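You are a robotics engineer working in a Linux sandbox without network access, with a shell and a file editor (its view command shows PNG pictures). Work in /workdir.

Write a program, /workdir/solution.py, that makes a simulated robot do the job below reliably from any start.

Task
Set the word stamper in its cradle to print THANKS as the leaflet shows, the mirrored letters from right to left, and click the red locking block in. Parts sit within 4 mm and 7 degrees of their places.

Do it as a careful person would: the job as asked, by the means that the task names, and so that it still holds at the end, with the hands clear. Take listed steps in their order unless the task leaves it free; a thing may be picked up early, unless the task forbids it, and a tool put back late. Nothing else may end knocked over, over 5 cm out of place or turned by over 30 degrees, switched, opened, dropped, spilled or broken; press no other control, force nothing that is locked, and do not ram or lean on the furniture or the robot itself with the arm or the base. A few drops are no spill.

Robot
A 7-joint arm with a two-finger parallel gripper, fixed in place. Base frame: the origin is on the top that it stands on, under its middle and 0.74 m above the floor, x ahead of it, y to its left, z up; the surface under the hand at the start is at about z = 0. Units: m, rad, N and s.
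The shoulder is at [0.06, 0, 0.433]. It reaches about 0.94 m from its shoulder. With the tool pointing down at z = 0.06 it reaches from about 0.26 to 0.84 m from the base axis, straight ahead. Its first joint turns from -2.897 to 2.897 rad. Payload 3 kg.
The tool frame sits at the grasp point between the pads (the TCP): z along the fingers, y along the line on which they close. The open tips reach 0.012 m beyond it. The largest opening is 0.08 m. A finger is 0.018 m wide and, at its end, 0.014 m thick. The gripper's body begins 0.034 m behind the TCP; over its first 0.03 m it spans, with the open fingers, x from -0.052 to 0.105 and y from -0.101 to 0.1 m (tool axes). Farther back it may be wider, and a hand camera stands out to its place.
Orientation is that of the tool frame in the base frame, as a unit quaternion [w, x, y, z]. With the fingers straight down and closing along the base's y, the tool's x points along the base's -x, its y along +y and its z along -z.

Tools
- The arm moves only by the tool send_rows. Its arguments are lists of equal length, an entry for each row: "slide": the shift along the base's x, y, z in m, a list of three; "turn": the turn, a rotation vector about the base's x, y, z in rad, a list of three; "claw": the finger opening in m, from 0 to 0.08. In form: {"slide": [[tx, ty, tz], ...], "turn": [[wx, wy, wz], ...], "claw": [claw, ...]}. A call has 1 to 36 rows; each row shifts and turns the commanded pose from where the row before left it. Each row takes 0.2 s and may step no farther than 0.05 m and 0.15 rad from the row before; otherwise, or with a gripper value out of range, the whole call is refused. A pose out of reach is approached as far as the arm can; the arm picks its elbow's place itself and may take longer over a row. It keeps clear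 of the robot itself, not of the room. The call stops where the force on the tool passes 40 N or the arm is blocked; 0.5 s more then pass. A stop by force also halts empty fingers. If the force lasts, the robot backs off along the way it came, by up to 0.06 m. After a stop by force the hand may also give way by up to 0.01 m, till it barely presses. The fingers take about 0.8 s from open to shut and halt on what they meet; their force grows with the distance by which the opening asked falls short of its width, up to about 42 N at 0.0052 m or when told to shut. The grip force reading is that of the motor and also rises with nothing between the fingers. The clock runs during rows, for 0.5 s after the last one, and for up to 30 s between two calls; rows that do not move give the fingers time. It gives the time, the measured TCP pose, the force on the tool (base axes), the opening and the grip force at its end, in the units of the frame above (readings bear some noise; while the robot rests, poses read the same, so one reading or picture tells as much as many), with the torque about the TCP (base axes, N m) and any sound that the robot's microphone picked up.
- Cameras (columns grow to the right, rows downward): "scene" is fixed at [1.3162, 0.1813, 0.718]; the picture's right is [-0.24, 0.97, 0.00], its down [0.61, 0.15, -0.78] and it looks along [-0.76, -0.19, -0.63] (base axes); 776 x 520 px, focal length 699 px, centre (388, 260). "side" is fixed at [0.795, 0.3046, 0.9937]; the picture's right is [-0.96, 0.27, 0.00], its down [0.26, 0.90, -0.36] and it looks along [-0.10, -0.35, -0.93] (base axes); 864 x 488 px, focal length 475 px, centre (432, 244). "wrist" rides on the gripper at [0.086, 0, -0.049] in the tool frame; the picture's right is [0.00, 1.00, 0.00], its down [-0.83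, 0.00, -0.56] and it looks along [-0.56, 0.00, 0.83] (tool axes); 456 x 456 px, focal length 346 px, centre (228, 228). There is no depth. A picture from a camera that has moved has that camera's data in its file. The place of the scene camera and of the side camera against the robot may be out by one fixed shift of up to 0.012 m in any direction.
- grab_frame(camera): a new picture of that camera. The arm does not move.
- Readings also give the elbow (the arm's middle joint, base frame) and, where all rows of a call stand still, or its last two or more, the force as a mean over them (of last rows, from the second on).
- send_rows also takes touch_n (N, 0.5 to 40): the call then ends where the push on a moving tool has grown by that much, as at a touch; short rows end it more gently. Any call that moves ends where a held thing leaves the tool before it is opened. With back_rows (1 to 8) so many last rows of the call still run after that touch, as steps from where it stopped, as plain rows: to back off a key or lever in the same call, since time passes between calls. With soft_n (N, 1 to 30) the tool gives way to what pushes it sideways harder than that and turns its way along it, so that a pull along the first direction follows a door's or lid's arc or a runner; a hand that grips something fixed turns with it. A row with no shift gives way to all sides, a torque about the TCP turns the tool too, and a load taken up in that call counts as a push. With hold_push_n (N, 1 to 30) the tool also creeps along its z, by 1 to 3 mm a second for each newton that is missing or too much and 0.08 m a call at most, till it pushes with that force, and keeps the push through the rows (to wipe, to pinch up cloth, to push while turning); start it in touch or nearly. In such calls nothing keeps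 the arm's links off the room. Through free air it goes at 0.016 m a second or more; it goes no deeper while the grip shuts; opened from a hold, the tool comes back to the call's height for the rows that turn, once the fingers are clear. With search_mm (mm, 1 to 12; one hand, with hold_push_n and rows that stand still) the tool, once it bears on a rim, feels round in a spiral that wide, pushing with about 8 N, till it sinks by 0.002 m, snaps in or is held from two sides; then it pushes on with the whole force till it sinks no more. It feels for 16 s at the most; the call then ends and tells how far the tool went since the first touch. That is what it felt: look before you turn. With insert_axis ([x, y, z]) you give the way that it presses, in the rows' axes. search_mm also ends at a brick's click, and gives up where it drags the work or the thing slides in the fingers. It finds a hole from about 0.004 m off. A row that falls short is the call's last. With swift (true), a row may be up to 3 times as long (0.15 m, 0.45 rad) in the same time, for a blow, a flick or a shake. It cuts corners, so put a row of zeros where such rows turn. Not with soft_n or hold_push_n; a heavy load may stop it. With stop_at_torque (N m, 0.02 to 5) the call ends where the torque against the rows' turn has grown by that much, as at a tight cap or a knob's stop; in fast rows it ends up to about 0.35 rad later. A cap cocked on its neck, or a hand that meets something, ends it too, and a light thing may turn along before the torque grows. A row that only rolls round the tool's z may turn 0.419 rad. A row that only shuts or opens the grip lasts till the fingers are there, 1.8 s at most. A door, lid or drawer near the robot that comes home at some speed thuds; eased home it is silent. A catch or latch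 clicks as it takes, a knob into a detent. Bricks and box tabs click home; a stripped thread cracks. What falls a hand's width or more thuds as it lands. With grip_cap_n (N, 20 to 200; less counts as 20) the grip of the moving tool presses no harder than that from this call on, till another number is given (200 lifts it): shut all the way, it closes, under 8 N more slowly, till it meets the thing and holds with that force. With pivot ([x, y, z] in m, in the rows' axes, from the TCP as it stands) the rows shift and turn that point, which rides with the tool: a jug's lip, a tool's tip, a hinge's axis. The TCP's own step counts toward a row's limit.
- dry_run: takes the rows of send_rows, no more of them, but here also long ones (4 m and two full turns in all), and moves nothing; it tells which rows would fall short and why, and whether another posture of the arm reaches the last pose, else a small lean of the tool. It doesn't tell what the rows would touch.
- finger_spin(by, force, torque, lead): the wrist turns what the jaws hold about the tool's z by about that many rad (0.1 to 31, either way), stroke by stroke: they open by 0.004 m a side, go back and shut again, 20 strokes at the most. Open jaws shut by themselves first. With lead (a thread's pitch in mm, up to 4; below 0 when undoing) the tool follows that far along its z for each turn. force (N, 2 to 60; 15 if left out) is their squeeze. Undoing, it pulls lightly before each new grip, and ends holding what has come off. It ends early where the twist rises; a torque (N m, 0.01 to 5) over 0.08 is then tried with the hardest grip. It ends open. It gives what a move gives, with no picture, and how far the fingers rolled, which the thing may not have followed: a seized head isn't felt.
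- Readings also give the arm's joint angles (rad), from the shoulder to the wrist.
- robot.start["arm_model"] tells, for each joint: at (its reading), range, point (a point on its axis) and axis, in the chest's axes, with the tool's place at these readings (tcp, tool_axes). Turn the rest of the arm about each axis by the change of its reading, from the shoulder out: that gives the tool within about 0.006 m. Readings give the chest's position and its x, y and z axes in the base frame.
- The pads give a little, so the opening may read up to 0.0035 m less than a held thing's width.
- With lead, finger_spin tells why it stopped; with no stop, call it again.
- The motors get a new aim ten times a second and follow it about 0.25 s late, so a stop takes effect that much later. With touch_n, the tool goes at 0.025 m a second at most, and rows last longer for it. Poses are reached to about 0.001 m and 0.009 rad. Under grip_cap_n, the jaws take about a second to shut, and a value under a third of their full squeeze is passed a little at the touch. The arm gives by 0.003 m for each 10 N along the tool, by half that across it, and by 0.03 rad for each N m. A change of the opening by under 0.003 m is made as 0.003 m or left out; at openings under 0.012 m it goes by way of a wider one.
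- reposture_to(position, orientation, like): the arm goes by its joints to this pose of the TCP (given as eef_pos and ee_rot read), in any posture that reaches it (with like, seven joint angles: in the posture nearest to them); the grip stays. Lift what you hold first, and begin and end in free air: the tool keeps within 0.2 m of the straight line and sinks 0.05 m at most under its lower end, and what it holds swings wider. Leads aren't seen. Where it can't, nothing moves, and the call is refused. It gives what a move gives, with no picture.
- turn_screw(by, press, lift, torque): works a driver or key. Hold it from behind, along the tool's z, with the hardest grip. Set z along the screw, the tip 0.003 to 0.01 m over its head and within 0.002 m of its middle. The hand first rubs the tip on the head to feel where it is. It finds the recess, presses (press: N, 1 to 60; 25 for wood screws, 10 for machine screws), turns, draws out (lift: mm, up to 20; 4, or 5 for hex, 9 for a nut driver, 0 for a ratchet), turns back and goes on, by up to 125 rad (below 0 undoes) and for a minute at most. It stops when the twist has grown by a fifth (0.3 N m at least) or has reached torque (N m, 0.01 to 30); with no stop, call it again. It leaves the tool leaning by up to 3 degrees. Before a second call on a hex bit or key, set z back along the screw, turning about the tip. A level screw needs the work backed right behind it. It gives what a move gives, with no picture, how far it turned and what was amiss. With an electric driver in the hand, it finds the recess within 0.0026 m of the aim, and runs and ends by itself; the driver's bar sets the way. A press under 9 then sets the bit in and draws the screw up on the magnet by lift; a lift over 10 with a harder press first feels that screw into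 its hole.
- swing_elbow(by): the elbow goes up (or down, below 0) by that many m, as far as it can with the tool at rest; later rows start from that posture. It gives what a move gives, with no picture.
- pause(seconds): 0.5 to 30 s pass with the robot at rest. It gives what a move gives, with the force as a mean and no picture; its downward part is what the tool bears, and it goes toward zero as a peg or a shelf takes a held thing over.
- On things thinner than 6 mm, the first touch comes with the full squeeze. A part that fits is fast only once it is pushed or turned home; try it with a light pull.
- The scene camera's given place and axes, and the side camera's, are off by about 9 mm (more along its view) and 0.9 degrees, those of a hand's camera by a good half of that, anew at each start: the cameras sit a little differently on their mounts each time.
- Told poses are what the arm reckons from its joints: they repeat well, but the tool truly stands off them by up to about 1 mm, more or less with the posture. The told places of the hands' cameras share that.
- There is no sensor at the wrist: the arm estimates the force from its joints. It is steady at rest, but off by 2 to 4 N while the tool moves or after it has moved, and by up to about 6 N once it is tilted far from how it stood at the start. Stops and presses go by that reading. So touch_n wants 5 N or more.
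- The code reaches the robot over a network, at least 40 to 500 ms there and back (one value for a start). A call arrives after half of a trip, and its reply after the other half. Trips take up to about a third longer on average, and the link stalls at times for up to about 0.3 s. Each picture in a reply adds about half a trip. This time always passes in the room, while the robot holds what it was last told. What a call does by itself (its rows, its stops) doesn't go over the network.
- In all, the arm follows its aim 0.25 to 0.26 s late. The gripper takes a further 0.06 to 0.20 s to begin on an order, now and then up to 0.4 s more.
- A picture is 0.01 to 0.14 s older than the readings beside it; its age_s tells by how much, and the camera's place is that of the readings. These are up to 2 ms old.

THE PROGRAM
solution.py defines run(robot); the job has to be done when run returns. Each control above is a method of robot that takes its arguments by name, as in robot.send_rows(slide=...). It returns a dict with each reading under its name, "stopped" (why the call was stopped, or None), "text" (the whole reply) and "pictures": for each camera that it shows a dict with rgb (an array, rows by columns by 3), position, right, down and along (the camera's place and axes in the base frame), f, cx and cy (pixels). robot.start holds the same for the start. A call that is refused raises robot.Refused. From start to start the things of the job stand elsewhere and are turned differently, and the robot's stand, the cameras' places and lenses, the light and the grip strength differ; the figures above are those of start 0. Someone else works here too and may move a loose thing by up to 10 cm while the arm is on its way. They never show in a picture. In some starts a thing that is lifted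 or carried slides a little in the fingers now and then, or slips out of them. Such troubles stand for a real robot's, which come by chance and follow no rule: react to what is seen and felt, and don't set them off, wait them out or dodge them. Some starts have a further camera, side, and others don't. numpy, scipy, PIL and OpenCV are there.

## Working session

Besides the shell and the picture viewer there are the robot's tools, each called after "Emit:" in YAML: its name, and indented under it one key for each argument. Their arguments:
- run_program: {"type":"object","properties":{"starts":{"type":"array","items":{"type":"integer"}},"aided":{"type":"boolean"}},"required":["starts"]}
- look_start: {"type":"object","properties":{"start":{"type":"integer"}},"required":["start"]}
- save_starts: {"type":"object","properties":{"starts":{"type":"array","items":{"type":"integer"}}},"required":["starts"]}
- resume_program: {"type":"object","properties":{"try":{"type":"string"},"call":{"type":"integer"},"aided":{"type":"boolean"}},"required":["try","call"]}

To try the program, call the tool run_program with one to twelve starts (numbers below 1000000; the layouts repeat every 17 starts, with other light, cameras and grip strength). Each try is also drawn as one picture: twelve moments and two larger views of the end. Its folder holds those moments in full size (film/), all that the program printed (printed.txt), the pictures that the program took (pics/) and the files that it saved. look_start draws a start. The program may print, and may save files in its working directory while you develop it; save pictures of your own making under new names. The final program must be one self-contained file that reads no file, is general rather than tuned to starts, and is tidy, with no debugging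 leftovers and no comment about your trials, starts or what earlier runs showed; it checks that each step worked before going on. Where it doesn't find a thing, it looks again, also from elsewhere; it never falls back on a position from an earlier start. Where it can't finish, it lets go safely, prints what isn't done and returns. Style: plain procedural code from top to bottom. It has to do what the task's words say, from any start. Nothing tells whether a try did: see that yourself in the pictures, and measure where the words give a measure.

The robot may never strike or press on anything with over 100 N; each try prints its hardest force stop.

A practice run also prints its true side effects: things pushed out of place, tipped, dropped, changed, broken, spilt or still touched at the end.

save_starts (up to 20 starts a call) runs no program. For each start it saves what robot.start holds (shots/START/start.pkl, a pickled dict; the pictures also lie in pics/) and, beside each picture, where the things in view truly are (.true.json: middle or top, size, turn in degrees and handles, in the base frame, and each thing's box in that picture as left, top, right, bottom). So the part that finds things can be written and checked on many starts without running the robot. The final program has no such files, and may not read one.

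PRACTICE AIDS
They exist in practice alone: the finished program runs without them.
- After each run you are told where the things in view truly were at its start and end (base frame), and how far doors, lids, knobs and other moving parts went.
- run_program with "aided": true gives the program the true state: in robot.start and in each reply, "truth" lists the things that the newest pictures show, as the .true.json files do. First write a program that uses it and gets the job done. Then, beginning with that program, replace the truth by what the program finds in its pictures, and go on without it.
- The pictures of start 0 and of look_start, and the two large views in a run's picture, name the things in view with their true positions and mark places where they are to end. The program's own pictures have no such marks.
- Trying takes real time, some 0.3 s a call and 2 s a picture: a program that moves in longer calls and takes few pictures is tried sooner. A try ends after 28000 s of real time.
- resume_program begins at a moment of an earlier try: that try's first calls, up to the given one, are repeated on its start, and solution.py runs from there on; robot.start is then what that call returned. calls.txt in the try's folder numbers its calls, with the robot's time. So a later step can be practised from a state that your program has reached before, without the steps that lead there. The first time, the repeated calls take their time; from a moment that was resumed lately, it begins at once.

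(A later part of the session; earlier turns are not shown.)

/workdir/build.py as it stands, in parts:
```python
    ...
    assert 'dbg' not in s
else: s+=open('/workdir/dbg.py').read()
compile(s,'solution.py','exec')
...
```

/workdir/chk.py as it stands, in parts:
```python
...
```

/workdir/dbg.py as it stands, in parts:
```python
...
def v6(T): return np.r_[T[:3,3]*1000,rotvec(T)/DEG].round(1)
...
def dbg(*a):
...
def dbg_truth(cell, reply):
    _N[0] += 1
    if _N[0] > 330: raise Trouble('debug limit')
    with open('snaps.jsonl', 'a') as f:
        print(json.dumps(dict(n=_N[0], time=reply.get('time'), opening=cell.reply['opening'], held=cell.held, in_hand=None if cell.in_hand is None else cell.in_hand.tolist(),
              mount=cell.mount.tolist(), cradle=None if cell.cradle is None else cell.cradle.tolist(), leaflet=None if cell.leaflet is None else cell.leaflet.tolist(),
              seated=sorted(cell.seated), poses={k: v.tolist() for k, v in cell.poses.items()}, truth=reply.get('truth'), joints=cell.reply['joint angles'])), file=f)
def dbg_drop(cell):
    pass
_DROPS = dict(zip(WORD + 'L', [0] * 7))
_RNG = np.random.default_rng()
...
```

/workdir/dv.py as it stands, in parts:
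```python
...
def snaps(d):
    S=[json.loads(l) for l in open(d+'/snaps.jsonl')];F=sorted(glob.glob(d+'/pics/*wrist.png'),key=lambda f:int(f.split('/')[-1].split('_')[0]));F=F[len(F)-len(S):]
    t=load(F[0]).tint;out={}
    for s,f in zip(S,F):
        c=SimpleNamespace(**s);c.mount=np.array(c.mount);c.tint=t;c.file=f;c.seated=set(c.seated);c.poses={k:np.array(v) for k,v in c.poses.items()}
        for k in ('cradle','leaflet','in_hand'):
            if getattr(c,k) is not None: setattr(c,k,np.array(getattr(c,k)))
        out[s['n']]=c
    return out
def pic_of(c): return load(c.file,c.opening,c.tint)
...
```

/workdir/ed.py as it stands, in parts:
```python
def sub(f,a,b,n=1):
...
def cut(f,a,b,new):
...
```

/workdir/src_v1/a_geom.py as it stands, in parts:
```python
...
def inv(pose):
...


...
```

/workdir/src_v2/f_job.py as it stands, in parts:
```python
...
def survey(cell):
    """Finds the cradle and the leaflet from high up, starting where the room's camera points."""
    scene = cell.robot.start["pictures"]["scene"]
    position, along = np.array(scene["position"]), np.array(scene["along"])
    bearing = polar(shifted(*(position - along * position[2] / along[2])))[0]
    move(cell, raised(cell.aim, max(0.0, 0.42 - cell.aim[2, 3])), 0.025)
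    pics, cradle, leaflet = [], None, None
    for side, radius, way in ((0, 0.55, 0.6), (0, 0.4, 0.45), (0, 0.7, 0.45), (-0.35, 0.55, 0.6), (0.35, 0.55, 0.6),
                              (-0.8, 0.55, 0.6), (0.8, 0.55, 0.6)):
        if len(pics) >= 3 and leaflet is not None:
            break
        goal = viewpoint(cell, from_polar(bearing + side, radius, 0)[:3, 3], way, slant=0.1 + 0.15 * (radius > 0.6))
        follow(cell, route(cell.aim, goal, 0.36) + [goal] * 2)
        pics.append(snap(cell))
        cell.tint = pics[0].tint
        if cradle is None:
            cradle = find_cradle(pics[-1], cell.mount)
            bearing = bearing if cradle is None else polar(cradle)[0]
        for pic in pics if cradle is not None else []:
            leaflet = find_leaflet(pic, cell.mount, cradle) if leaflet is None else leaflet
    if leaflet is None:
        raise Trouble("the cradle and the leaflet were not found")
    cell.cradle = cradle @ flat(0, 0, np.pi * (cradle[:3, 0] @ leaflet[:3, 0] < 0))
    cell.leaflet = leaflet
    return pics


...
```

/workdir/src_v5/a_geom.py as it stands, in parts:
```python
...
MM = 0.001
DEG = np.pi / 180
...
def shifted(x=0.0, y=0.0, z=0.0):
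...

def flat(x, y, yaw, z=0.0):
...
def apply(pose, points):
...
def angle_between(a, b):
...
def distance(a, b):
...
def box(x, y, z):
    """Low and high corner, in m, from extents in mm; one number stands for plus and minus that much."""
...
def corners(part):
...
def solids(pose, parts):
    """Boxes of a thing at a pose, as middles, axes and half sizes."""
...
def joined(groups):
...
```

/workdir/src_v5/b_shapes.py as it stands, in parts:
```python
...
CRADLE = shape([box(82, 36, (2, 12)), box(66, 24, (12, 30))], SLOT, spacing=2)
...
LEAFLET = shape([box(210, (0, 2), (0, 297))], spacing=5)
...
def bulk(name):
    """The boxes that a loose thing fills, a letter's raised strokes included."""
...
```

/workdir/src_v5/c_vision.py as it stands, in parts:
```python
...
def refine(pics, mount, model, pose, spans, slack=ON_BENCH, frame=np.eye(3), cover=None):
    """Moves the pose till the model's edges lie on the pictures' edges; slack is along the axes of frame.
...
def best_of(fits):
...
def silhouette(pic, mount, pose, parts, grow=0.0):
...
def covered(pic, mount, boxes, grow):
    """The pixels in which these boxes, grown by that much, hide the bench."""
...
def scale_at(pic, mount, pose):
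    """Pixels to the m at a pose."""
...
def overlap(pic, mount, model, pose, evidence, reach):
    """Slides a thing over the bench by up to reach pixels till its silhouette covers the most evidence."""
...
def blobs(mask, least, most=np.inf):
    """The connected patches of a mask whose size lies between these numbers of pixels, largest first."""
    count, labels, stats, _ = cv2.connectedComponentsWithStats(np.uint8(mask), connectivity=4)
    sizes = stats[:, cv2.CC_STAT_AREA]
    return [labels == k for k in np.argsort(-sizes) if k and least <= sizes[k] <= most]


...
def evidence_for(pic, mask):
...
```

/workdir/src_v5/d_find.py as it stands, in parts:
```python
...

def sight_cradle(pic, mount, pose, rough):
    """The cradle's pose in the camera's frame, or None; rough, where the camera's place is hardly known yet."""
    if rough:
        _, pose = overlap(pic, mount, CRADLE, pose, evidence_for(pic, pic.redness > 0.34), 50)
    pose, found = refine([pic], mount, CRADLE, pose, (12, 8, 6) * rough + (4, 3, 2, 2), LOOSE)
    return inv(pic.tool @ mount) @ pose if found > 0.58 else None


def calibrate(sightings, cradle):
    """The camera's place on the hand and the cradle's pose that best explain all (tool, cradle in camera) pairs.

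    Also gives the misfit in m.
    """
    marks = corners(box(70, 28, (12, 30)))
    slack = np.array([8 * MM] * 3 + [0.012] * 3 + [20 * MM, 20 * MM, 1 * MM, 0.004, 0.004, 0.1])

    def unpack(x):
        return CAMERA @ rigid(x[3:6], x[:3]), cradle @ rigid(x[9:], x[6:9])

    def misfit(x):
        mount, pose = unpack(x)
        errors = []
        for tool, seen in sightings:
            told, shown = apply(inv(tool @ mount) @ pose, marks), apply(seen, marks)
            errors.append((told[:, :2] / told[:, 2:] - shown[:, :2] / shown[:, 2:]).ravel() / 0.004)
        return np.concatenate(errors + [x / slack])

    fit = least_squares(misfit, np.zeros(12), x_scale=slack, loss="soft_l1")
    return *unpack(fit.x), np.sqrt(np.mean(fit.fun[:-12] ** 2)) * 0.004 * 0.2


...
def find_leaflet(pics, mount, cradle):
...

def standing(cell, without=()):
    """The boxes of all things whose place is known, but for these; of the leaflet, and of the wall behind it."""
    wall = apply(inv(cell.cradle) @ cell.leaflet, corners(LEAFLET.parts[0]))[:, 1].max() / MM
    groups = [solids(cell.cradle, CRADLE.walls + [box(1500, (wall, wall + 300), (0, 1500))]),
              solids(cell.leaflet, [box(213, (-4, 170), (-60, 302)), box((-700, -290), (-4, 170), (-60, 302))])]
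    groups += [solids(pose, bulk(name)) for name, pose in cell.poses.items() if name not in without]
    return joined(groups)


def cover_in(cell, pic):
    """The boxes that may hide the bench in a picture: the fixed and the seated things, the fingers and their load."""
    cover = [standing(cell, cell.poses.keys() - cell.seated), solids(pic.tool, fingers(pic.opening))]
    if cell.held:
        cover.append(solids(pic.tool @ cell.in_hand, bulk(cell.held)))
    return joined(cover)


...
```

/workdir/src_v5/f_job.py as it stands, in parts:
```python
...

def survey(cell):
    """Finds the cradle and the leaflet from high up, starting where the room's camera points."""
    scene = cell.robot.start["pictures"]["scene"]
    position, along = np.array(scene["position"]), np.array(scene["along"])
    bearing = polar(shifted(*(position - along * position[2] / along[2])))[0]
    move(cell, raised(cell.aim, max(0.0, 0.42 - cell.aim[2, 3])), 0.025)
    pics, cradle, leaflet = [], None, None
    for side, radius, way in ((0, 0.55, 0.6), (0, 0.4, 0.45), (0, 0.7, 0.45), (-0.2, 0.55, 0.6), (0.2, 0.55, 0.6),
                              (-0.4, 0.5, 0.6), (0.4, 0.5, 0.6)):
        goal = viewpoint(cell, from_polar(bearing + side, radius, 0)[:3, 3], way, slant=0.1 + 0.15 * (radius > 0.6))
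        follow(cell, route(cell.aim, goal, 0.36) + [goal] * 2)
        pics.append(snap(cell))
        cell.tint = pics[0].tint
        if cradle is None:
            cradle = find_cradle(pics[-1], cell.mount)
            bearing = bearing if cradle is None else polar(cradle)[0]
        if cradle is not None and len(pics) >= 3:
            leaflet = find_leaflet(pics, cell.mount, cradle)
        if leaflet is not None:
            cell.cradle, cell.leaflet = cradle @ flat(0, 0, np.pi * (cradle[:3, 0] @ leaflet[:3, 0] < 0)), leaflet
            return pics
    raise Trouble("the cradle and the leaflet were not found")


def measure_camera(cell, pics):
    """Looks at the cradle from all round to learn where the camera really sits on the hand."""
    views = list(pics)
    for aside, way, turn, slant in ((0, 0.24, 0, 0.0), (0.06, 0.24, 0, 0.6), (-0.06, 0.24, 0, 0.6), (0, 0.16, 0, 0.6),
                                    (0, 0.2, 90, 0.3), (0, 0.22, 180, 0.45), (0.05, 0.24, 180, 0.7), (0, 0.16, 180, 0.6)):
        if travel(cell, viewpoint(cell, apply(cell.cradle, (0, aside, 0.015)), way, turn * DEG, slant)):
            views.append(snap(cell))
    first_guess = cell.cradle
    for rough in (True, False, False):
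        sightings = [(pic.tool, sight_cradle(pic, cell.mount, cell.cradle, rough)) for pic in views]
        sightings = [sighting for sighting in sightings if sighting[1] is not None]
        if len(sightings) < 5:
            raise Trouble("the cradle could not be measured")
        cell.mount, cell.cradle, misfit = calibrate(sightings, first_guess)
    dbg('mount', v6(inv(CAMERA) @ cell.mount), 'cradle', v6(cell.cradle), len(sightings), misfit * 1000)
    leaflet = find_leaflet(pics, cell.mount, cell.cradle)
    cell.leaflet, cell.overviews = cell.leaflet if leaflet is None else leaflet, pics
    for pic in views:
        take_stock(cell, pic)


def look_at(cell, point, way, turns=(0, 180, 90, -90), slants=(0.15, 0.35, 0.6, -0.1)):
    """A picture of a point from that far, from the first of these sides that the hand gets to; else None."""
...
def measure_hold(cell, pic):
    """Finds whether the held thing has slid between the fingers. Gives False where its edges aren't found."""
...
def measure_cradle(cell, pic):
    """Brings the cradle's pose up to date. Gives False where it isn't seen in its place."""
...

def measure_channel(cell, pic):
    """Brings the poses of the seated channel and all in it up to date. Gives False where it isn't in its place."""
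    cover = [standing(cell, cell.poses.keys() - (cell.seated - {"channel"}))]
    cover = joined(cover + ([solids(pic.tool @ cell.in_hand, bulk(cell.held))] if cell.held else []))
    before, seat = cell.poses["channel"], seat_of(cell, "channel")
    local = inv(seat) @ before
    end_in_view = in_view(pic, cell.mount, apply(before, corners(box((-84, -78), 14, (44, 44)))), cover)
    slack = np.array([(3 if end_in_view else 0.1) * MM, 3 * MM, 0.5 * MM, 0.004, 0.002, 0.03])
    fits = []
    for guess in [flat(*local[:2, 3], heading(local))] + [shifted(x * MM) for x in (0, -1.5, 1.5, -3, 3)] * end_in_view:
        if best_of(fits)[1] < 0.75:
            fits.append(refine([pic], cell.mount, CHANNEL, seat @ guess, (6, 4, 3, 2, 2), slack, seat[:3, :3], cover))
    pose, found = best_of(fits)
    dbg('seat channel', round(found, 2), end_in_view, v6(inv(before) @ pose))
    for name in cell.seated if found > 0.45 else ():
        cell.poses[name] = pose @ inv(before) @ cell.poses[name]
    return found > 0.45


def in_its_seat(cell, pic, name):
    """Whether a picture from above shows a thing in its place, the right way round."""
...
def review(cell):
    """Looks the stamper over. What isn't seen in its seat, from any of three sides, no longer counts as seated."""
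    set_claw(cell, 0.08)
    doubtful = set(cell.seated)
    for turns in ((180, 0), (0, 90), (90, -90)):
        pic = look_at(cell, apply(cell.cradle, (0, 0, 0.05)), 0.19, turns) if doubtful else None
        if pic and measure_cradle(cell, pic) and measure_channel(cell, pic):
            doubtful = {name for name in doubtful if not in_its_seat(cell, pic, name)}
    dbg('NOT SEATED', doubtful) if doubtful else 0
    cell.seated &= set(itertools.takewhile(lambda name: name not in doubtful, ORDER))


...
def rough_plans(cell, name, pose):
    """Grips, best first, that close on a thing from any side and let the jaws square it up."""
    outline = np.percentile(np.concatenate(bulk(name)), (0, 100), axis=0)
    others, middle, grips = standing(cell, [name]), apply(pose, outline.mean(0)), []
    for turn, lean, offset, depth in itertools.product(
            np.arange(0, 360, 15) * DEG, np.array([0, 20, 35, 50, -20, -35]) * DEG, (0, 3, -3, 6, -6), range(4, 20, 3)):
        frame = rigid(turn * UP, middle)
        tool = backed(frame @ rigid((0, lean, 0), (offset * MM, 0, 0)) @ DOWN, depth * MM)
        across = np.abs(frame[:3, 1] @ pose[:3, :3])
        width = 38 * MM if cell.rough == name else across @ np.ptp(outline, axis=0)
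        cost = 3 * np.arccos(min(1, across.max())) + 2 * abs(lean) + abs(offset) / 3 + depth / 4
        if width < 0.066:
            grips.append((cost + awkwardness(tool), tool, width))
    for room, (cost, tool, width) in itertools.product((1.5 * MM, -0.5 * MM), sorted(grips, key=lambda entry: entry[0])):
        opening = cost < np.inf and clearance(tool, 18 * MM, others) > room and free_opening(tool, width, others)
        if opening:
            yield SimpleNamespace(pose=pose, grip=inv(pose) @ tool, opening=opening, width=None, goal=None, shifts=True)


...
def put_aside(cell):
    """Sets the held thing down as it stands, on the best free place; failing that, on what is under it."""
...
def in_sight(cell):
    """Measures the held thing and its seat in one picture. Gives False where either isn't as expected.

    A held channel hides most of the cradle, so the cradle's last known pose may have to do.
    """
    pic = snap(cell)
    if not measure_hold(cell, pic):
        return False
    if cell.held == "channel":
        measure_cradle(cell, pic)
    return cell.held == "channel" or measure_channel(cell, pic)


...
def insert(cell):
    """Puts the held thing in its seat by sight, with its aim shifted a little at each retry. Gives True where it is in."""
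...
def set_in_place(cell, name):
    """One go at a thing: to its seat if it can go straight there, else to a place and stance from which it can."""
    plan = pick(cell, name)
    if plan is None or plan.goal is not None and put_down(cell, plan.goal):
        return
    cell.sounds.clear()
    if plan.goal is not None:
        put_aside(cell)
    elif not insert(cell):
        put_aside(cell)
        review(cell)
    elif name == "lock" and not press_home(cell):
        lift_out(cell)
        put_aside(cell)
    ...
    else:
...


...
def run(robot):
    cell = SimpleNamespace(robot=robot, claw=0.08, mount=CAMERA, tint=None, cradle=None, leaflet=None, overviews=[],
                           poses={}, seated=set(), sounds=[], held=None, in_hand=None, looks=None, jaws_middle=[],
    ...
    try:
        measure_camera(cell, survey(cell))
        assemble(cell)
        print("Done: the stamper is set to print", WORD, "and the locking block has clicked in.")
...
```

```bash
cd /workdir && cat > e3.py <<'E'
from ed import *
cut(D,'def standing(cell','def cover_in','''def backdrop(cradle, leaflet):
    """The boxes of the leaflet, of what stands beside it, and of the wall behind it, which runs along the cradle."""
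    wall = apply(inv(cradle) @ leaflet, corners(LEAFLET.parts[0]))[:, 1].max() / MM
    return joined([solids(cradle, [box(1500, (wall, wall + 300), (0, 1500))]),
                   solids(leaflet, [box(213, (-4, 170), (-60, 302)), box((-700, -290), (-4, 170), (-60, 302))])])


def standing(cell, without=()):
    """The boxes of all things whose place is known, but for these."""
    loose = [solids(pose, bulk(name)) for name, pose in cell.poses.items() if name not in without]
    return joined([cell.backdrop, solids(cell.cradle, CRADLE.walls)] + loose)


''')
sub(D,'def sight_cradle(','''def find_moved_cradle(pic, mount, before, load, cover):
    """The cradle's pose within a hand's width of where it was, or None; load are the boxes in it, in its own frame."""
    evidence = evidence_for(pic, pic.redness > 0.34)
    evidence[covered(pic, mount, cover, 3 * MM)] = 0
    reach = int(0.13 * scale_at(pic, mount, before))
    _, guess = best_of(overlap(pic, mount, CRADLE, before @ flat(0, 0, yaw * DEG), evidence, reach)[::-1]
                       for yaw in range(-60, 61, 4))[::-1]
    fits = [refine([pic], mount, CRADLE, guess @ shifted(x * MM), (5, 4, 3, 2, 2), cover=solids(guess, load)) for x in (-5, 0, 5)]
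    pose, found = best_of(fits)
    dbg('moved cradle', round(found, 2), v6(inv(before) @ pose))
    return pose if found > 0.55 else None


def sight_cradle(''')
sub(D,'''    _, guess = best_of(overlap(pic, mount, CRADLE, before @ flat(0, 0, yaw * DEG), evidence, reach)[::-1]
                       for yaw in range(-60, 61, 4))[::-1]
''','''    _, guess = max((overlap(pic, mount, CRADLE, before @ flat(0, 0, yaw * DEG), evidence, reach)
                    for yaw in range(-60, 61, 4)), key=lambda fit: fit[0])
''')
sub(J,'''            cell.cradle, cell.leaflet = cradle @ flat(0, 0, np.pi * (cradle[:3, 0] @ leaflet[:3, 0] < 0)), leaflet
''','''            cell.cradle = cradle @ flat(0, 0, np.pi * (cradle[:3, 0] @ leaflet[:3, 0] < 0))
            cell.backdrop, cell.overviews = backdrop(cell.cradle, leaflet), pics
''')
sub(J,'''            cell.backdrop, cell.overviews = backdrop(cell.cradle, leaflet), pics
            return pics
''','''            cell.backdrop, cell.overviews = backdrop(cell.cradle, leaflet), pics
            return
''')
sub(J,'def measure_camera(cell, pics):','def measure_camera(cell):')
sub(J,'views = list(pics)','views = list(cell.overviews)')
sub(J,'''    leaflet = find_leaflet(pics, cell.mount, cell.cradle)
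    cell.leaflet, cell.overviews = cell.leaflet if leaflet is None else leaflet, pics
''','''    leaflet = find_leaflet(cell.overviews, cell.mount, cell.cradle)
    if leaflet is not None:
        cell.backdrop = backdrop(cell.cradle, leaflet)
''')
sub(J,'cell.mount, cell.cradle, misfit = calibrate','cell.mount, cell.cradle = calibrate')
sub(J,', len(sightings), misfit * 1000)',', len(sightings))')
sub(D,'''all (tool, cradle in camera) pairs.

    Also gives the misfit in m.
    """''','''all (tool, cradle in camera) pairs."""''')
sub(D,'''    fit = least_squares(misfit, np.zeros(12), x_scale=slack, loss="soft_l1")
    return *unpack(fit.x), np.sqrt(np.mean(fit.fun[:-12] ** 2)) * 0.004 * 0.2
''','''    return unpack(least_squares(misfit, np.zeros(12), x_scale=slack, loss="soft_l1").x)
''')
sub(J,'''        measure_camera(cell, survey(cell))
''','''        survey(cell)
        measure_camera(cell)
''')
sub(J,'leaflet=None, overviews','backdrop=None, overviews')
sub(J,'def measure_channel(','''def cradle_is_gone(cell, pic):
    """Whether the bench shows where the cradle should be."""
    inside = silhouette(pic, cell.mount, cell.cradle, CRADLE.parts, -3 * MM)
    return (inside & (pic.redness < 0.15)).sum() > 0.1 * inside.sum()


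def follow_cradle(cell):
    """Looks from higher up whether the cradle has been moved, and with it all that is seated."""
    load = [box(77, 16.4, (12, 72))] if cell.seated else CRADLE.walls
    for turns in ((0, 90), (180, -90)):
        pic = look_at(cell, cell.cradle[:3, 3], 0.42, turns)
        pose = pic and find_moved_cradle(pic, cell.mount, cell.cradle, load, cell.backdrop)
        if pose is not None:
            if distance(pose, cell.cradle) > 3 * MM or angle_between(pose, cell.cradle) > 2 * DEG:
                cell.poses.update({name: pose @ inv(cell.cradle) @ cell.poses[name] for name in cell.seated})
                cell.cradle = pose
            return


def measure_channel(''')
cut(J,'    for turns in ((180, 0), (0, 90), (90, -90)):\n        pic = look_at(cell, apply(cell.cradle, (0, 0, 0.05))','    dbg(\'NOT SEATED','''    for attempt, turns in enumerate(((180, 0), (0, 90), (90, -90), (180, -90))):
        if doubtful and attempt == 1:
            follow_cradle(cell)
        pic = look_at(cell, apply(cell.cradle, (0, 0, 0.05)), 0.19, turns) if doubtful else None
        if pic and not cradle_is_gone(cell, pic) and measure_cradle(cell, pic) and measure_channel(cell, pic):
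            doubtful = {name for name in doubtful if not in_its_seat(cell, pic, name)}
''')
sub(J,'from any of three sides','from any side')
sub(J,'''    if not measure_hold(cell, pic):
        return False
    if cell.held == "channel":''','''    if cradle_is_gone(cell, pic) or not measure_hold(cell, pic):
        return False
    if cell.held == "channel":''')
sub(J,'''    elif not insert(cell):
        put_aside(cell)
''','''    elif not insert(cell):
        put_aside(cell)
        follow_cradle(cell)
''')
sub(C,'    count, labels, stats, _ =','    _, labels, stats, _ =')
E
python e3.py && python - <<'E'
s=open('/workdir/dbg.py').read()
s=s.replace("leaflet=None if cell.leaflet is None else cell.leaflet.tolist(),","leaflet=None, backdrop=None if cell.backdrop is None else [a.tolist() for a in cell.backdrop],")
s=s.replace('''def dbg_drop(cell):
    pass
''','''_FAKE = {'channel': (20, -70, 15), 'H': (70, 0, 0), 'N': (-40, -60, -20)}
def dbg_drop(cell):
    if cell.held in _FAKE:
        x, y, a = _FAKE.pop(cell.held)
        pose = cell.cradle @ flat(x * MM, y * MM, a * DEG)
        cell.poses.update({name: pose @ inv(cell.cradle) @ cell.poses[name] for name in cell.seated})
        cell.cradle = pose
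        dbg('FAKE', cell.held, x, y, a)
''')
open('/workdir/dbg.py','w').write(s)
s=open('/workdir/dv.py').read()
s=s.replace("        out[s['n']]=c\n","        if getattr(c,'backdrop',None) is not None: c.backdrop=tuple(map(np.array,c.backdrop))\n        elif c.leaflet is not None: c.backdrop=backdrop(c.cradle,c.leaflet)\n        out[s['n']]=c\n")
open('/workdir/dv.py','w').write(s)
E
python build.py && python chk.py; grep -n "leaflet" src/f_job.py
```

```text
1821 lines
unused globals {'time', 'run', '_LOG'}
19:    """Finds the cradle and the leaflet from high up, starting where the room's camera points."""
24:    pics, cradle, leaflet = [], None, None
35:            leaflet = find_leaflet(pics, cell.mount, cradle)
36:        if leaflet is not None:
37:            cell.cradle = cradle @ flat(0, 0, np.pi * (cradle[:3, 0] @ leaflet[:3, 0] < 0))
38:            cell.backdrop, cell.overviews = backdrop(cell.cradle, leaflet), pics
40:    raise Trouble("the cradle and the leaflet were not found")
58:    leaflet = find_leaflet(cell.overviews, cell.mount, cell.cradle)
59:    if leaflet is not None:
60:        cell.backdrop = backdrop(cell.cradle, leaflet)
```

Emit:
run_program:
  starts: [1,4,6]
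  aided: true

```text
start 1: the program ran to its end; ended at 921 s after 618 calls; force stops 0; side effects: none; picture: runs/023_start1/film.png
truly, at the start (base frame, m): stamper channel middle [0.584, 0.536, 0.022], turned -155.0 degrees; letter t block middle [0.5, 0.168, 0.014], turned -96.0 degrees; letter h block middle [0.459, 0.194, 0.014], turned -8.0 degrees; letter a block middle [0.685, 0.392, 0.014], turned -174.0 degrees; letter n block middle [0.471, 0.137, 0.014], turned -134.0 degrees; letter k block middle [0.252, 0.224, 0.014], turned 163.0 degrees; letter s block middle [0.348, 0.172, 0.014], turned 42.0 degrees; locking block middle [0.579, 0.31, 0.008], turned -108.0 degrees; stamper leaflet middle [0.665, 0.045, 0.133], turned -126.0 degrees; letter r block middle [0.272, 0.067, 0.014], turned -130.0 degrees; letter y block middle [0.269, 0.156, 0.014], turned 50.0 degrees
truly, at the end (base frame, m): stamper channel middle [0.459, 0.325, 0.034], turned -134.0 degrees; letter t block middle [0.415, 0.28, 0.06], turned -134.0 degrees; letter h block middle [0.429, 0.295, 0.06], turned -135.0 degrees; letter a block middle [0.443, 0.309, 0.06], turned -135.0 degrees; letter n block middle [0.457, 0.324, 0.06], turned 45.0 degrees; letter k block middle [0.471, 0.338, 0.06], turned -135.0 degrees; letter s block middle [0.485, 0.352, 0.06], turned -135.0 degrees; locking block middle [0.499, 0.366, 0.058], turned -134.0 degrees; stamper cradle middle [0.456, 0.322, 0.015], turned -135.0 degrees; letter e block middle [0.668, 0.449, 0.014], turned -135.0 degrees; letter y block middle [0.269, 0.156, 0.014], turned 50.0 degrees; stamper leaflet middle [0.665, 0.045, 0.133], turned -126.0 degrees; letter r block middle [0.272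, 0.067, 0.014], turned -130.0 degrees
Done: the stamper is set to print THANKS and the locking block has clicked in.

start 4: the program ran to its end; ended at 1554 s after 920 calls; force stops 0; side effects: st lock on the floor; picture: runs/023_start4/film.png
truly, at the start (base frame, m): stamper channel middle [0.707, -0.194, 0.022], turned -169.0 degrees; letter t block middle [0.427, 0.023, 0.014], turned 3.0 degrees; letter h block middle [0.498, -0.122, 0.014], turned -71.0 degrees; letter a block middle [0.798, -0.1, 0.014], turned 160.0 degrees; letter n block middle [0.492, -0.21, 0.014], turned 36.0 degrees; letter k block middle [0.528, 0.089, 0.014], turned -114.0 degrees; letter s block middle [0.601, -0.161, 0.014], turned -1.0 degrees; locking block middle [0.772, -0.027, 0.008], turned -11.0 degrees; letter r block middle [0.34, -0.095, 0.014], turned -175.0 degrees; letter y block middle [0.4, -0.03, 0.014], turned 5.0 degrees; stamper leaflet middle [0.656, -0.37, 0.133], turned 178.0 degrees; stamper cradle middle [0.65, -0.045, 0.015], turned 180.0 degrees
truly, at the end (base frame, m): stamper channel middle [0.654, -0.045, 0.034], turned -179.0 degrees; letter t block middle [0.59, -0.046, 0.06], turned -179.0 degrees; letter h block middle [0.61, -0.046, 0.06], turned 1.0 degrees; letter a block middle [0.63, -0.046, 0.06], turned -179.0 degrees; letter n block middle [0.65, -0.045, 0.06], turned 1.0 degrees; letter k block middle [0.67, -0.045, 0.06], turned -179.0 degrees; letter s block middle [0.69, -0.044, 0.06], turned 1.0 degrees; locking block middle [0.577, 0.347, -0.728], turned -165.0 degrees; stamper cradle middle [0.65, -0.045, 0.015], turned -180.0 degrees; letter e block middle [0.89, -0.105, 0.014], turned 180.0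 degrees; stamper leaflet middle [0.656, -0.37, 0.133], turned 178.0 degrees; letter y block middle [0.4, -0.03, 0.014], turned 5.0 degrees; letter r block middle [0.34, -0.095, 0.014], turned -175.0 degrees
Not done, since the locking block was not found. Not in place: locking block

start 6: the program ran to its end; ended at 1443 s after 855 calls; force stops 0; side effects: none; picture: runs/023_start6/film.png
truly, at the start (base frame, m): stamper channel middle [0.792, 0.025, 0.022], turned 91.0 degrees; letter t block middle [0.513, -0.187, 0.014], turned -80.0 degrees; letter h block middle [0.575, 0.011, 0.014], turned -46.0 degrees; letter a block middle [0.754, -0.252, 0.014], turned -38.0 degrees; letter n block middle [0.485, -0.06, 0.014], turned -174.0 degrees; letter k block middle [0.44, -0.028, 0.014], turned -138.0 degrees; letter s block middle [0.62, -0.203, 0.014], turned 105.0 degrees; locking block middle [0.797, -0.171, 0.008], turned 145.0 degrees; letter y block middle [0.4, -0.08, 0.014], turned 5.0 degrees; letter r block middle [0.34, -0.145, 0.014], turned -175.0 degrees; stamper cradle middle [0.65, -0.095, 0.015], turned 180.0 degrees
truly, at the end (base frame, m): stamper channel middle [0.653, -0.095, 0.034], turned -179.0 degrees; letter t block middle [0.59, -0.095, 0.06], turned -179.0 degrees; letter h block middle [0.61, -0.095, 0.06], turned 1.0 degrees; letter a block middle [0.63, -0.095, 0.06], turned -179.0 degrees; letter n block middle [0.65, -0.095, 0.06], turned 1.0 degrees; letter k block middle [0.67, -0.094, 0.06], turned -179.0 degrees; letter s block middle [0.69, -0.094, 0.06], turned -179.0 degrees; locking block middle [0.71, -0.094, 0.058], turned -180.0 degrees; stamper cradle middle [0.65, -0.095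, 0.015], turned 180.0 degrees; letter e block middle [0.89, -0.155, 0.014], turned 180.0 degrees; letter y block middle [0.4, -0.08, 0.014], turned 5.0 degrees; stamper leaflet middle [0.656, -0.432, 0.133], turned 178.0 degrees; letter r block middle [0.34, -0.145, 0.014], turned -175.0 degrees
Done: the stamper is set to print THANKS and the locking block has clicked in.
```

```bash
cd /workdir && N=40 ./lg.sh runs/023_start1 runs/023_start4 runs/023_start6; grep -n "plan lock" -A40 runs/023_start4/log.txt | tr -s ' ' | cut -c1-200 | head -90
```

```text
== runs/023_start1
 ch! ch! T~ T! H! H! A! N! N! K! S! lo~ lo~ lo! <noclick> lo~ lo~ lo~ lo! <snap>
[14] FAKE channel 20 -70 15
[17] moved cradle 0.89 [ -1.3 73. -0.2 0. -0. -15. ]
[23] seated channel False [ 1.2 0.6 -0.1 -0.1 -0. 0.1]
[24] moved cradle 0.85 [ 0.2 -0.2 0. 0. -0. -0. ]
[35] seated channel False [ 1.1 0.7 -0.1 -0.1 -0. 0.2]
[36] moved cradle 0.87 [ 0.3 -0. 0. 0. -0. 0. ]
[40] FAKE H 70 0 0
[43] moved cradle 0.84 [-70.4 0.3 -0.2 0. -0. -0. ]
[44] seated channel False [ 1.1 0.8 -0.1 -0.1 -0. 0.2]
[45] moved cradle 0.85 [ 0.5 -0. 0. 0. -0. 0. ]
[52] seated channel False [ 1.1 0.6 -0.1 -0.1 0. 0.1]
[53] moved cradle 0.85 [ 0.4 -0.5 0. 0. -0. -0.1]
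[60] seated channel False [ 1.1 0.6 -0.1 -0.1 -0. 0.1]
[61] moved cradle 0.85 [ 0.9 -0.2 0. 0. -0. -0. ]
[65] FAKE N -40 -60 -20
[68] moved cradle 0.85 [16.4 70.3 -0.1 0. 0. 20.1]
[69] seated channel False [ 1.1 0.7 -0.1 -0. -0. 0.2]
[70] moved cradle 0.85 [ 0.6 -0.1 0. 0. -0. -0.1]
[77] seated channel False [ 1.1 0.6 -0.2 0. -0. 0.2]
[78] moved cradle 0.86 [ 0.3 -0. 0. 0. -0. -0. ]
[85] seated channel False [ 1.2 0.5 -0.2 -0. -0. 0.3]
[86] moved cradle 0.87 [ 0.6 -0.3 0. 0. -0. -0. ]
[93] seated channel False [ 1.1 0.6 -0.2 0. -0. 0.3]
[94] moved cradle 0.86 [ 0.4 -0.3 0. 0. -0. -0. ]
[110] seated channel False [-0.2 0.1 -0.1 -0. -0. 0.1]
[111] moved cradle 0.84 [ 0.2 -0.2 0. 0. -0. -0. ]
[130] seated channel False [-0. 0. -0.2 0. -0. 0.8]
[130] seated lock False [ 0. 0. -0. -0. -0. 0.]
[131] moved cradle 0.83 [ 0.7 0.1 -0. 0. -0. -0.1]
[132] END 920.7
== runs/023_start4
 ch! ch! <DROP> ch! ch! T! T! H! H! H! H! H! H! H! H! H! A! N~ N! N! K~ K! S~ S! lo~ lo~ lo! <noclick> lo~ lo~ lo~ <DROP>
[13] track channel 0.0 [ 0. -0. -0. 0. -0. 0.7]
[13] LOST channel
[17] FAKE channel 20 -70 15
[24] moved cradle 0.76 [ -1.5 73.3 -0.2 -0. -0. -14.8]
[30] seated channel False [ 1. -0.1 0. 0. -0. 0.1]
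[31] moved cradle 0.68 [-0.1 0.5 -0. -0. -0. -0. ]
[33] track T 0.0 [ 6.5 -0. 0. 0. -0. -0.1]
[33] LOST T
[38] seated channel False [ 1.1 -0.2 0.1 -0. -0. 0. ]
[39] moved cradle 0.66 [ 0.5 0.5 -0. -0. -0. -0. ]
[46] seated channel False [ 1. -0.3 -0.2 -0. 0. 0.1]
[47] moved cradle 0.66 [ 0.2 0.5 -0. -0. -0. -0. ]
[51] FAKE H 70 0 0
[54] moved cradle 0.7 [-70.5 0.1 0. -0. -0. -0. ]
[55] seated channel False [ 1.1 -0.1 -0.2 0. 0. 0. ]
[56] moved cradle 0.67 [ 0.5 0.2 0. -0. -0. 0. ]
[59] track H 0.48 [ 2. 0.2 0. 0. 0. -1.1]
[59] LOST H
[61] seated channel False [ 1. -0.1 -0.2 0. -0. 0.1]
[62] moved cradle 0.63 [ 0.5 0.6 -0. 0. -0. -0.1]
[65] track H 0.48 [ 2.3 0.4 0. 0. -0. -0.9]
[65] LOST H
[67] seated channel False [ 0.9 -0.2 -0.2 -0. 0. 0. ]
[68] moved cradle 0.67 [ 0. 0.1 0. -0. -0. -0. ]
[71] track H 0.47 [ 2.7 0.2 0. 0. 0. -1.7]
[71] LOST H
[73] seated channel False [ 1. -0.2 -0.2 -0. 0. 0. ]
[74] moved cradle 0.67 [-0.1 0.3 -0. 0. -0. -0. ]
[77] track H 0.47 [ 2.5 0.1 0. 0. 0. -1.7]
[77] LOST H
[79] seated channel False [ 1.1 -0.2 -0.2 -0. 0. -0. ]
[80] moved cradle 0.67 [ 0.2 0.3 -0. -0. -0. -0. ]
[83] track H 0.5 [ 1.8 0.1 0. 0. -0. -1.1]
[83] LOST H
[85] seated channel False [ 1. -0.2 -0.2 0. 0. -0. ]
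[86] moved cradle 0.65 [ 0.1 0.2 -0. -0. -0. -0. ]
[89] track H 0.47 [ 2.3 0.1 0. 0. 0. -1.2]
[89] LOST H
[91] seated channel False [ 1. -0.2 -0.2 0. 0. 0. ]
[92] moved cradle 0.67 [ 0.4 0.4 -0. -0. -0. -0.1]
== runs/023_start6
 ch! ch! T! <DROP> T~ <DROP> T~ T~ T! T! H! H! A! <DROP> A~ A~ A! A! N! N! K~ K! S! <DROP> S~ S! lo~ lo~ lo! <snap>
[14] FAKE channel 20 -70 15
[17] moved cradle 0.88 [ -1.3 73. -0.1 -0. -0. -15. ]
[23] seated channel False [ 1. -0.7 -0.3 -0. -0. -0.3]
[24] moved cradle 0.64 [ 0.7 -0.8 -0. 0. -0. 0. ]
[33] perched T 0.21 [-70. 27.5 21. ] 5
[40] seated channel False [ 0.9 -0.5 -0.4 -0. 0. -0.3]
[41] moved cradle 0.63 [ 0. 0.1 -0. -0. -0. -0. ]
[50] perched T 0.2 [-70. 27.5 21. ] 5
[57] seated channel False [ 0.9 -0.5 -0.5 -0. 0. -0.3]
[58] moved cradle 0.64 [ 0. 0. 0. -0. -0. -0.1]
[74] seated channel False [ 1.1 -0.5 -0.3 -0. 0. -0.2]
[75] moved cradle 0.65 [ 0.4 0.2 -0. 0. -0. -0. ]
[79] FAKE H 70 0 0
[82] moved cradle 0.67 [-69.9 0. 0.2 -0. -0. -0. ]
[83] seated channel False [ 1.1 -0.5 -0.3 -0. 0. -0.2]
[84] moved cradle 0.63 [ 0.4 0.4 -0. 0. -0. 0. ]
[91] seated channel False [ 1.2 -0.2 -0.3 -0. 0. 0.1]
[92] moved cradle 0.63 [ 0.1 0.2 -0. -0. -0. -0.1]
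[101] perched A 0.33 [37.5 -5. 71. ] 5
[108] seated channel False [ 1.2 -0.3 -0.3 -0. 0. 0.1]
[109] moved cradle 0.63 [-0.3 -0.4 0. 0. -0. -0. ]
[125] seated channel False [ 1.2 -0.2 -0.3 0. 0. 0.2]
[126] moved cradle 0.64 [ 0.2 0.2 -0. -0. -0. -0.1]
[130] FAKE N -40 -60 -20
[133] moved cradle 0.78 [16.8 70.1 -0.3 0. 0. 20. ]
[134] seated channel False [ 1. -0.2 -0.3 -0. 0. 0.1]
[135] moved cradle 0.63 [ 0.1 0. 0. -0. -0. -0.1]
[142] seated channel False [ 1.1 -0.2 -0.3 0. 0. 0.2]
[143] moved cradle 0.63 [ 0.2 0. -0. 0. -0. -0. ]
[154] seated channel False [ 1. -0.2 -0.3 0. 0. 0.2]
[155] moved cradle 0.63 [-0. 0.3 -0. 0. -0. -0. ]
[164] perched S 0.5 [ 0. 2.5 83.5] 5
[166] seated channel False [ 1.1 -0.3 -0.3 0. 0. 0.3]
[167] moved cradle 0.64 [-0.2 -0.2 0. 0. -0. -0. ]
[178] seated channel False [ 1. -0.2 -0.3 0. 0. 0.2]
[179] moved cradle 0.63 [ 0.3 0.4 -0. 0. -0. 0. ]
[193] home False [-0.5 -0.7 2.8 -0.1 0.3 0.2] [4.3, -0.3, -0.7]
[194] seated lock False [ 0. 0. 0. 0. -0. -0.]
[195] moved cradle 0.63 [ 0.2 0.4 0. 0. -0. -0. ]
[196] END 1442.6
415:[160] plan lock [-0.04 0.71 0.02 0. -0. -0.18] 0.028600000000000004 [ 0.17 0.59 0.02 0. 0. -0. ]
416-[161] line [-0.5 0.1 0.2 0.1 0.1 0. ]
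417-[162] track lock 0.69 [-0. 0.1 0.9 -0.3 0. 0. ]
418-[162] track lock 0.73 [-0. -0.1 -0.3 0.6 -0. 0. ]
419-[162] grip lock 0.0233 29.7 [-0.5, 1.9, 0.1] [-0.6 -0.1 0.5 0.3 0.2 0.2]
420-[163] learn lock [np.float64(0.55), np.float64(0.55)] [0.36]
421-[164] hold lock 0.85 [-0. 0. 0. 0. 0. -0.]
422:[164] plan lock [ 0.17 0.6 0.02 -0. 0.56 3.15] 0.0376 [ 0.19 0.59 0.02 -0.84 0.01 1.55]
423-[164] elbow [-0.138, 1.23, 0.504, 1.107, -0.468, 1.485, -2.937] 1197.8
424-[164] -> [-0.079, 1.203, 0.401, 1.112, -0.372, 1.463, -2.978] 1199.0 [ 0.1 0.4 0.2 -0. 0. 0.1] None
425-[165] line [-0.4 0.5 -0.2 -0.1 0.1 0. ]
426-[166] track lock 0.72 [-0. 0. 2.3 -0.2 -0. -0. ]
427-[166] track lock 0.77 [-0. -0. -0.5 0.1 0. -0. ]
428-[166] grip lock 0.0231 29.9 [2.4, 2.7, -0.2] [-0.1 -0.3 -0.3 -0.1 0.2 -0. ]
429-[167] learn lock [np.float64(0.66), np.float64(0.66)] [-0.275]
430-[168] hold lock 0.9 [-0.1 0. 0.1 -0. -0. 0. ]
431:[168] plan lock [ 0.17 0.59 0.02 0. -0. 1.57] 0.0376 False
432-[169] line [-0.4 -0.4 0. 0.1 -0.1 0.2]
433-[170] track lock 0.88 [ 0.1 0.3 0. -0. -0. 0.4]
434-[170] track lock 0.87 [-0. -0.2 0. 0. -0. -0.4]
435-[170] grip lock 0.0231 30.2 [0.9, 2.7, -0.1] [-0.1 -0.5 0.7 -0.2 0.2 0.2]
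436-[171] learn lock [np.float64(0.57), np.float64(0.57)] [0.245]
437-[171] elbow [-0.522, 0.916, 0.497, 1.693, -0.634, 0.7, -2.838] 1243.7
438-[171] -> [-0.276, 0.84, 0.222, 1.717, -0.295, 0.618, -3.04] 1245.0 [ 0. -0.3 0.2 -0. -0. -0.3] None
439-[172] hold lock 0.81 [-0. -0. 0. 0. -0. -0.]
440-[172] seat channel 0.82 True [ 1.2 0.5 0.1 -0. -0. -0. ]
441-[173] hold lock 0.81 [ 0.1 -0. 0.1 0. -0. -0. ]
442-[173] seat channel 0.81 True [ 0.1 -0.1 0.1 0. -0. 0. ]
443-[173] line [ 0.5 0. -0. 0.1 0.2 -0. ]
444-[173] down True [-0. -0.4 1.8 -0.2 0.3 0.2] [1.1, 2.4, 0.3]
445-[173] home True [-0.2 0.1 -0.2 -0.1 0.2 0.2] [0.1, 2.0, 1.3]
446-[173] press [ 0.2 0. 0.1 -0. -0. -0. ] [-1.5, 1.7, 4.5]
447-[173] press [ 0.5 -0.1 0.1 -0.1 -0. -0. ] [-2.0, 1.0, 8.2]
448-[173] press [ 0.5 0. 0.1 -0.1 -0. -0. ] [-1.2, 2.3, 9.7]
449-[173] press [ 0.2 -0.1 0. -0.1 -0. -0. ] [-2.9, 2.7, 13.9]
450-[173] press [ 0.3 -0.2 0. -0.1 0.1 -0. ] [-1.9, 1.7, 15.3]
451-[173] press [ 0.7 -0.2 0.1 -0.1 -0. -0.1] [-2.8, 1.9, 19.1]
452-[173] press [ 1.1 -0.1 0.2 -0. 0.1 -0.1] [-2.2, 3.1, 20.6]
453-[173] press [ 1.4 -0.1 0.4 -0. 0.2 -0.1] [-1.0, 3.9, 23.5]
454-[173] press [ 1.5 -0.1 0.4 -0. 0.3 -0.1] [-0.4, 2.4, 24.8]
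455-[173] press [ 1.3 -0.1 0.3 -0. 0.7 -0.1] [0.8, 2.9, 27.7]
456-[173] press [ 1.3 -0.1 0.4 -0. 0.9 -0.1] [2.4, 3.4, 30.5]
457-[173] press [ 1.1 -0.1 0.4 -0.1 1. -0.1] [3.7, 2.5, 31.4]
458-[174] hold lock 0.66 [-0.4 0.1 -0.2 -0. -0. 0. ]
459-[174] slid? 0.73 [-1.6 0.1 0.3 -0. 1.1 -0. ]
460-[175] seat cradle 0.79 [-0.8 0.1 0. 0. -0. 0.1]
461-[175] seat channel 0.77 True [-2. -0.4 -0.5 0. -0. 0.5]
462-[175] seated channel False [ 0.5 0.2 -0.2 0. 0. 1. ]
463-[175] check A A 0.9 [1. 0.]
464-[175] check H H 0.88 [1. 0.]
465-[175] check N N 0.91 [1. 0.]
466-[175] check T T 0.85 [1. 0.]
467-[175] check S S 0.93 [0. 0.]
468-[175] check K K 0.9 [1. 0.]
469-[176] moved cradle 0.65 [ 0.4 0.2 0. -0. -0. -0.1]
470-[177] seat cradle 0.69 [ 0.9 0.1 0. -0. -0. -0.1]
471-[177] seat channel 0.87 True [ 0.4 0. 0.4 -0. 0. -0.2]
--
474:[177] plan lock [ 0.19 0.59 0.02 -0.84 0.01 1.56] 0.03 [0.17 0.6 0.02 0. 0.56 3.14]
475-[178] line [ 0.9 0.1 0.1 -0.1 0. -0.1]
476-[179] track lock 0.92 [ 0. -0.7 -0. -0. -0. 0. ]
477-[179] track lock 0.83 [-0. 0.3 -0. -0. 0. -0. ]
478-[179] grip lock 0.0153 30.1 [-0.7, 3.3, 0.8] [-0.3 -0.1 -0.4 -0.1 -0.1 0.1]
479-[180] learn lock [np.float64(0.86), np.float64(0.86)] [0.308]
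480-[180] elbow [-0.152, 1.141, 0.436, 1.332, -0.41, 1.33, -2.93] 1344.7
481-[180] -> [-0.073, 1.112, 0.325, 1.339, -0.302, 1.306, -2.983] 1345.9 [ 0.2 0.5 -0.2 0.3 0.1 0.1] None
482-[181] hold lock 0.51 [-0.2 -0.1 0.1 -0. 0. -0. ]
483-[181] slid? 0.54 [ 3.4 -0. -2. -0. -8.8 0. ]
484:[181] plan lock [ 0.17 0.59 0.02 0. -0. -0.01] 0.03 [0.27 0.59 0.02 0. 0. 1.57]
485-[182] line [-0. -0.4 -0.1 0.1 0.4 0.3]
486-[183] track lock 0.88 [-0.1 0. -0.3 0. -0.3 0. ]
487-[183] track lock 0.88 [ 0. -0. 0.1 0. 0.1 0. ]
488-[183] grip lock 0.0153 29.5 [0.7, 2.5, -2.3] [-0. 0.4 -0.1 0.1 -0.3 0. ]
489-[184] learn lock [np.float64(0.75), np.float64(0.75)] [0.346]
490-[185] hold lock 0.97 [-0. -0.1 -0.1 0. -0. -0. ]
491:[185] plan lock [0.26 0.59 0.02 0.56 0.01 1.58] 0.03 [ 0.29 0.59 0.02 -0.84 0.01 1.55]
492-[185] elbow [-0.452, 0.922, 0.557, 1.888, 0.162, 0.607, -2.039] 1394.2
493-[185] -> [-0.257, 0.85, 0.367, 1.873, 0.445, 0.653, -2.217] 1395.6 [-0.2 0. 0.1 0.1 -0. -0.1] None
494-[186] line [-0.4 0.4 0.7 0.1 0. -0.2]
495-[187] track lock 0.84 [ 0.3 -0. -1.4 0. -1.2 0. ]
496-[187] track lock 0.81 [-0.1 0. 0.2 0. 0.2 -0. ]
497-[187] grip lock 0.0153 30.0 [-0.6, 0.6, -0.1] [ 0.2 0.3 -0.3 0.1 0. 0.2]
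498-[188] learn lock [np.float64(0.7), np.float64(0.7)] [0.245]
499-[188] sound heard: thud
500-[188] DROP lock [626.1 168.2 54.2 113.7 -86.8 50.5] 1409.8 0.0 stopped in row 21: the held thing left the tool; the command
501-[188] LOST lock
502-[188] elbow [0.784, 0.81, -0.66, 1.548, 0.426, 1.41, -0.265] 1419.5
503-[188] -> [0.569, 0.723, -0.375, 1.56, 0.229, 1.361, -0.147] 1420.9 [ 0.3 0.1 0.5 -0. -0. 0.1] None
504-[189] search lock [0.628 0.159 0.014] set() []
505-[190] search lock [0.628 0.159 0.014] set() []
```

```bash
cd /workdir && for d in runs/022* runs/019* runs/016*; do echo $d $(grep -c "seated channel False" $d/log.txt) $(grep -c "seated channel True" $d/log.txt) $(grep -c "seated lock False" $d/log.txt); done; grep -n "^\[5[6-9]\]\|^\[6[0-5]\]" runs/023_start4/log.txt | tr -s ' ' | cut -c1-170; cat t18.py; python t18.py 520 023_start4:30,58,59,188,189,190
```

```text
runs/022_start35 0 9 0
runs/022_start39 1 9 0
runs/022_start41 0 10 0
runs/022_start42 0 9 0
runs/022_start45 0 8 0
runs/022_start50 0 8 0
runs/019_start18 0 0 0
runs/019_start21 0 9 0
runs/019_start23 0 8 0
runs/019_start26 0 11 0
runs/019_start27 0 12 0
runs/019_start30 0 9 0
runs/016_start0 0 8 0
runs/016_start12 0 9 0
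runs/016_start14 0 8 0
runs/016_start16 0 8 0
runs/016_start2 0 8 0
runs/016_start3 0 8 0
127:[56] moved cradle 0.67 [ 0.5 0.2 0. -0. -0. 0. ]
128:[57] seat cradle 0.72 [ 0.7 -0.1 0. -0. -0. -0. ]
129:[57] seat channel 0.75 True [ 0.2 -0.4 0.3 -0. 0. -0.1]
130:[57] seated channel True [ 0.6 -0.4 0.1 -0. 0. -0.1]
131:[57] plan H [ 0.21 0.62 0.02 -0. 0. -0. ] 0.038 False
132:[58] line [ 0.2 -0.3 -0.3 -0.1 0.1 -0.3]
133:[59] track H 0.48 [ 2. 0.2 0. 0. 0. -1.1]
134:[59] LOST H
135:[60] search H [0.666 0.131 0.013] {'lock', 'K', 'H'} []
136:[61] seat cradle 0.79 [-0.6 -0.3 0. 0. -0. 0. ]
137:[61] seat channel 0.71 True [-0.2 -0. -0.3 0. -0. 0.2]
138:[61] seated channel False [ 1. -0.1 -0.2 0. -0. 0.1]
139:[61] check T T 0.86 [ 1. -0.]
140:[62] moved cradle 0.63 [ 0.5 0.6 -0. 0. -0. -0.1]
141:[63] seat cradle 0.69 [ 0.6 0.4 -0. -0. -0. -0. ]
142:[63] seat channel 0.76 True [ 0.2 0.2 0.2 -0. 0. -0.1]
143:[63] seated channel True [ 0.5 -0.4 -0. -0. 0. 0. ]
144:[63] plan H [ 0.21 0.62 0.02 -0. -0. 0. ] 0.038 False
145:[64] line [-0.1 1.1 -0.2 -0.2 -0. -0.1]
146:[65] track H 0.48 [ 2.3 0.4 0. 0. -0. -0.9]
147:[65] LOST H
import sys
from dv import *
ims=[];lab=[]
W=int(sys.argv[1]);raw=len(sys.argv)>2 and sys.argv[2]=='raw'
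for a in sys.argv[2+raw:]:
    d,ns=a.split(':');S=snaps('runs/'+d)
    for n in ns.split(','):
        c=S[int(n)];p=pic_of(c);last=S[max(S)]
        items=[(MODELS[k],v) for k,v in c.poses.items() if k!=c.held and (k not in c.seated or k=='channel')]
        if c.held: items.append((MODELS[c.held],p.tool@c.in_hand))
        if int(n)<12: items=[(LEAFLET,S[min(12,max(S))].leaflet),(CRADLE,S[min(12,max(S))].cradle)]
        ims.append(cv2.resize(draw(p,last.mount,[] if raw else items,z=2),(W,W),interpolation=cv2.INTER_AREA));lab.append(d+':'+n)
mont(ims,'v/snaps.png',min(1700//W,len(ims)),None,lab)
```

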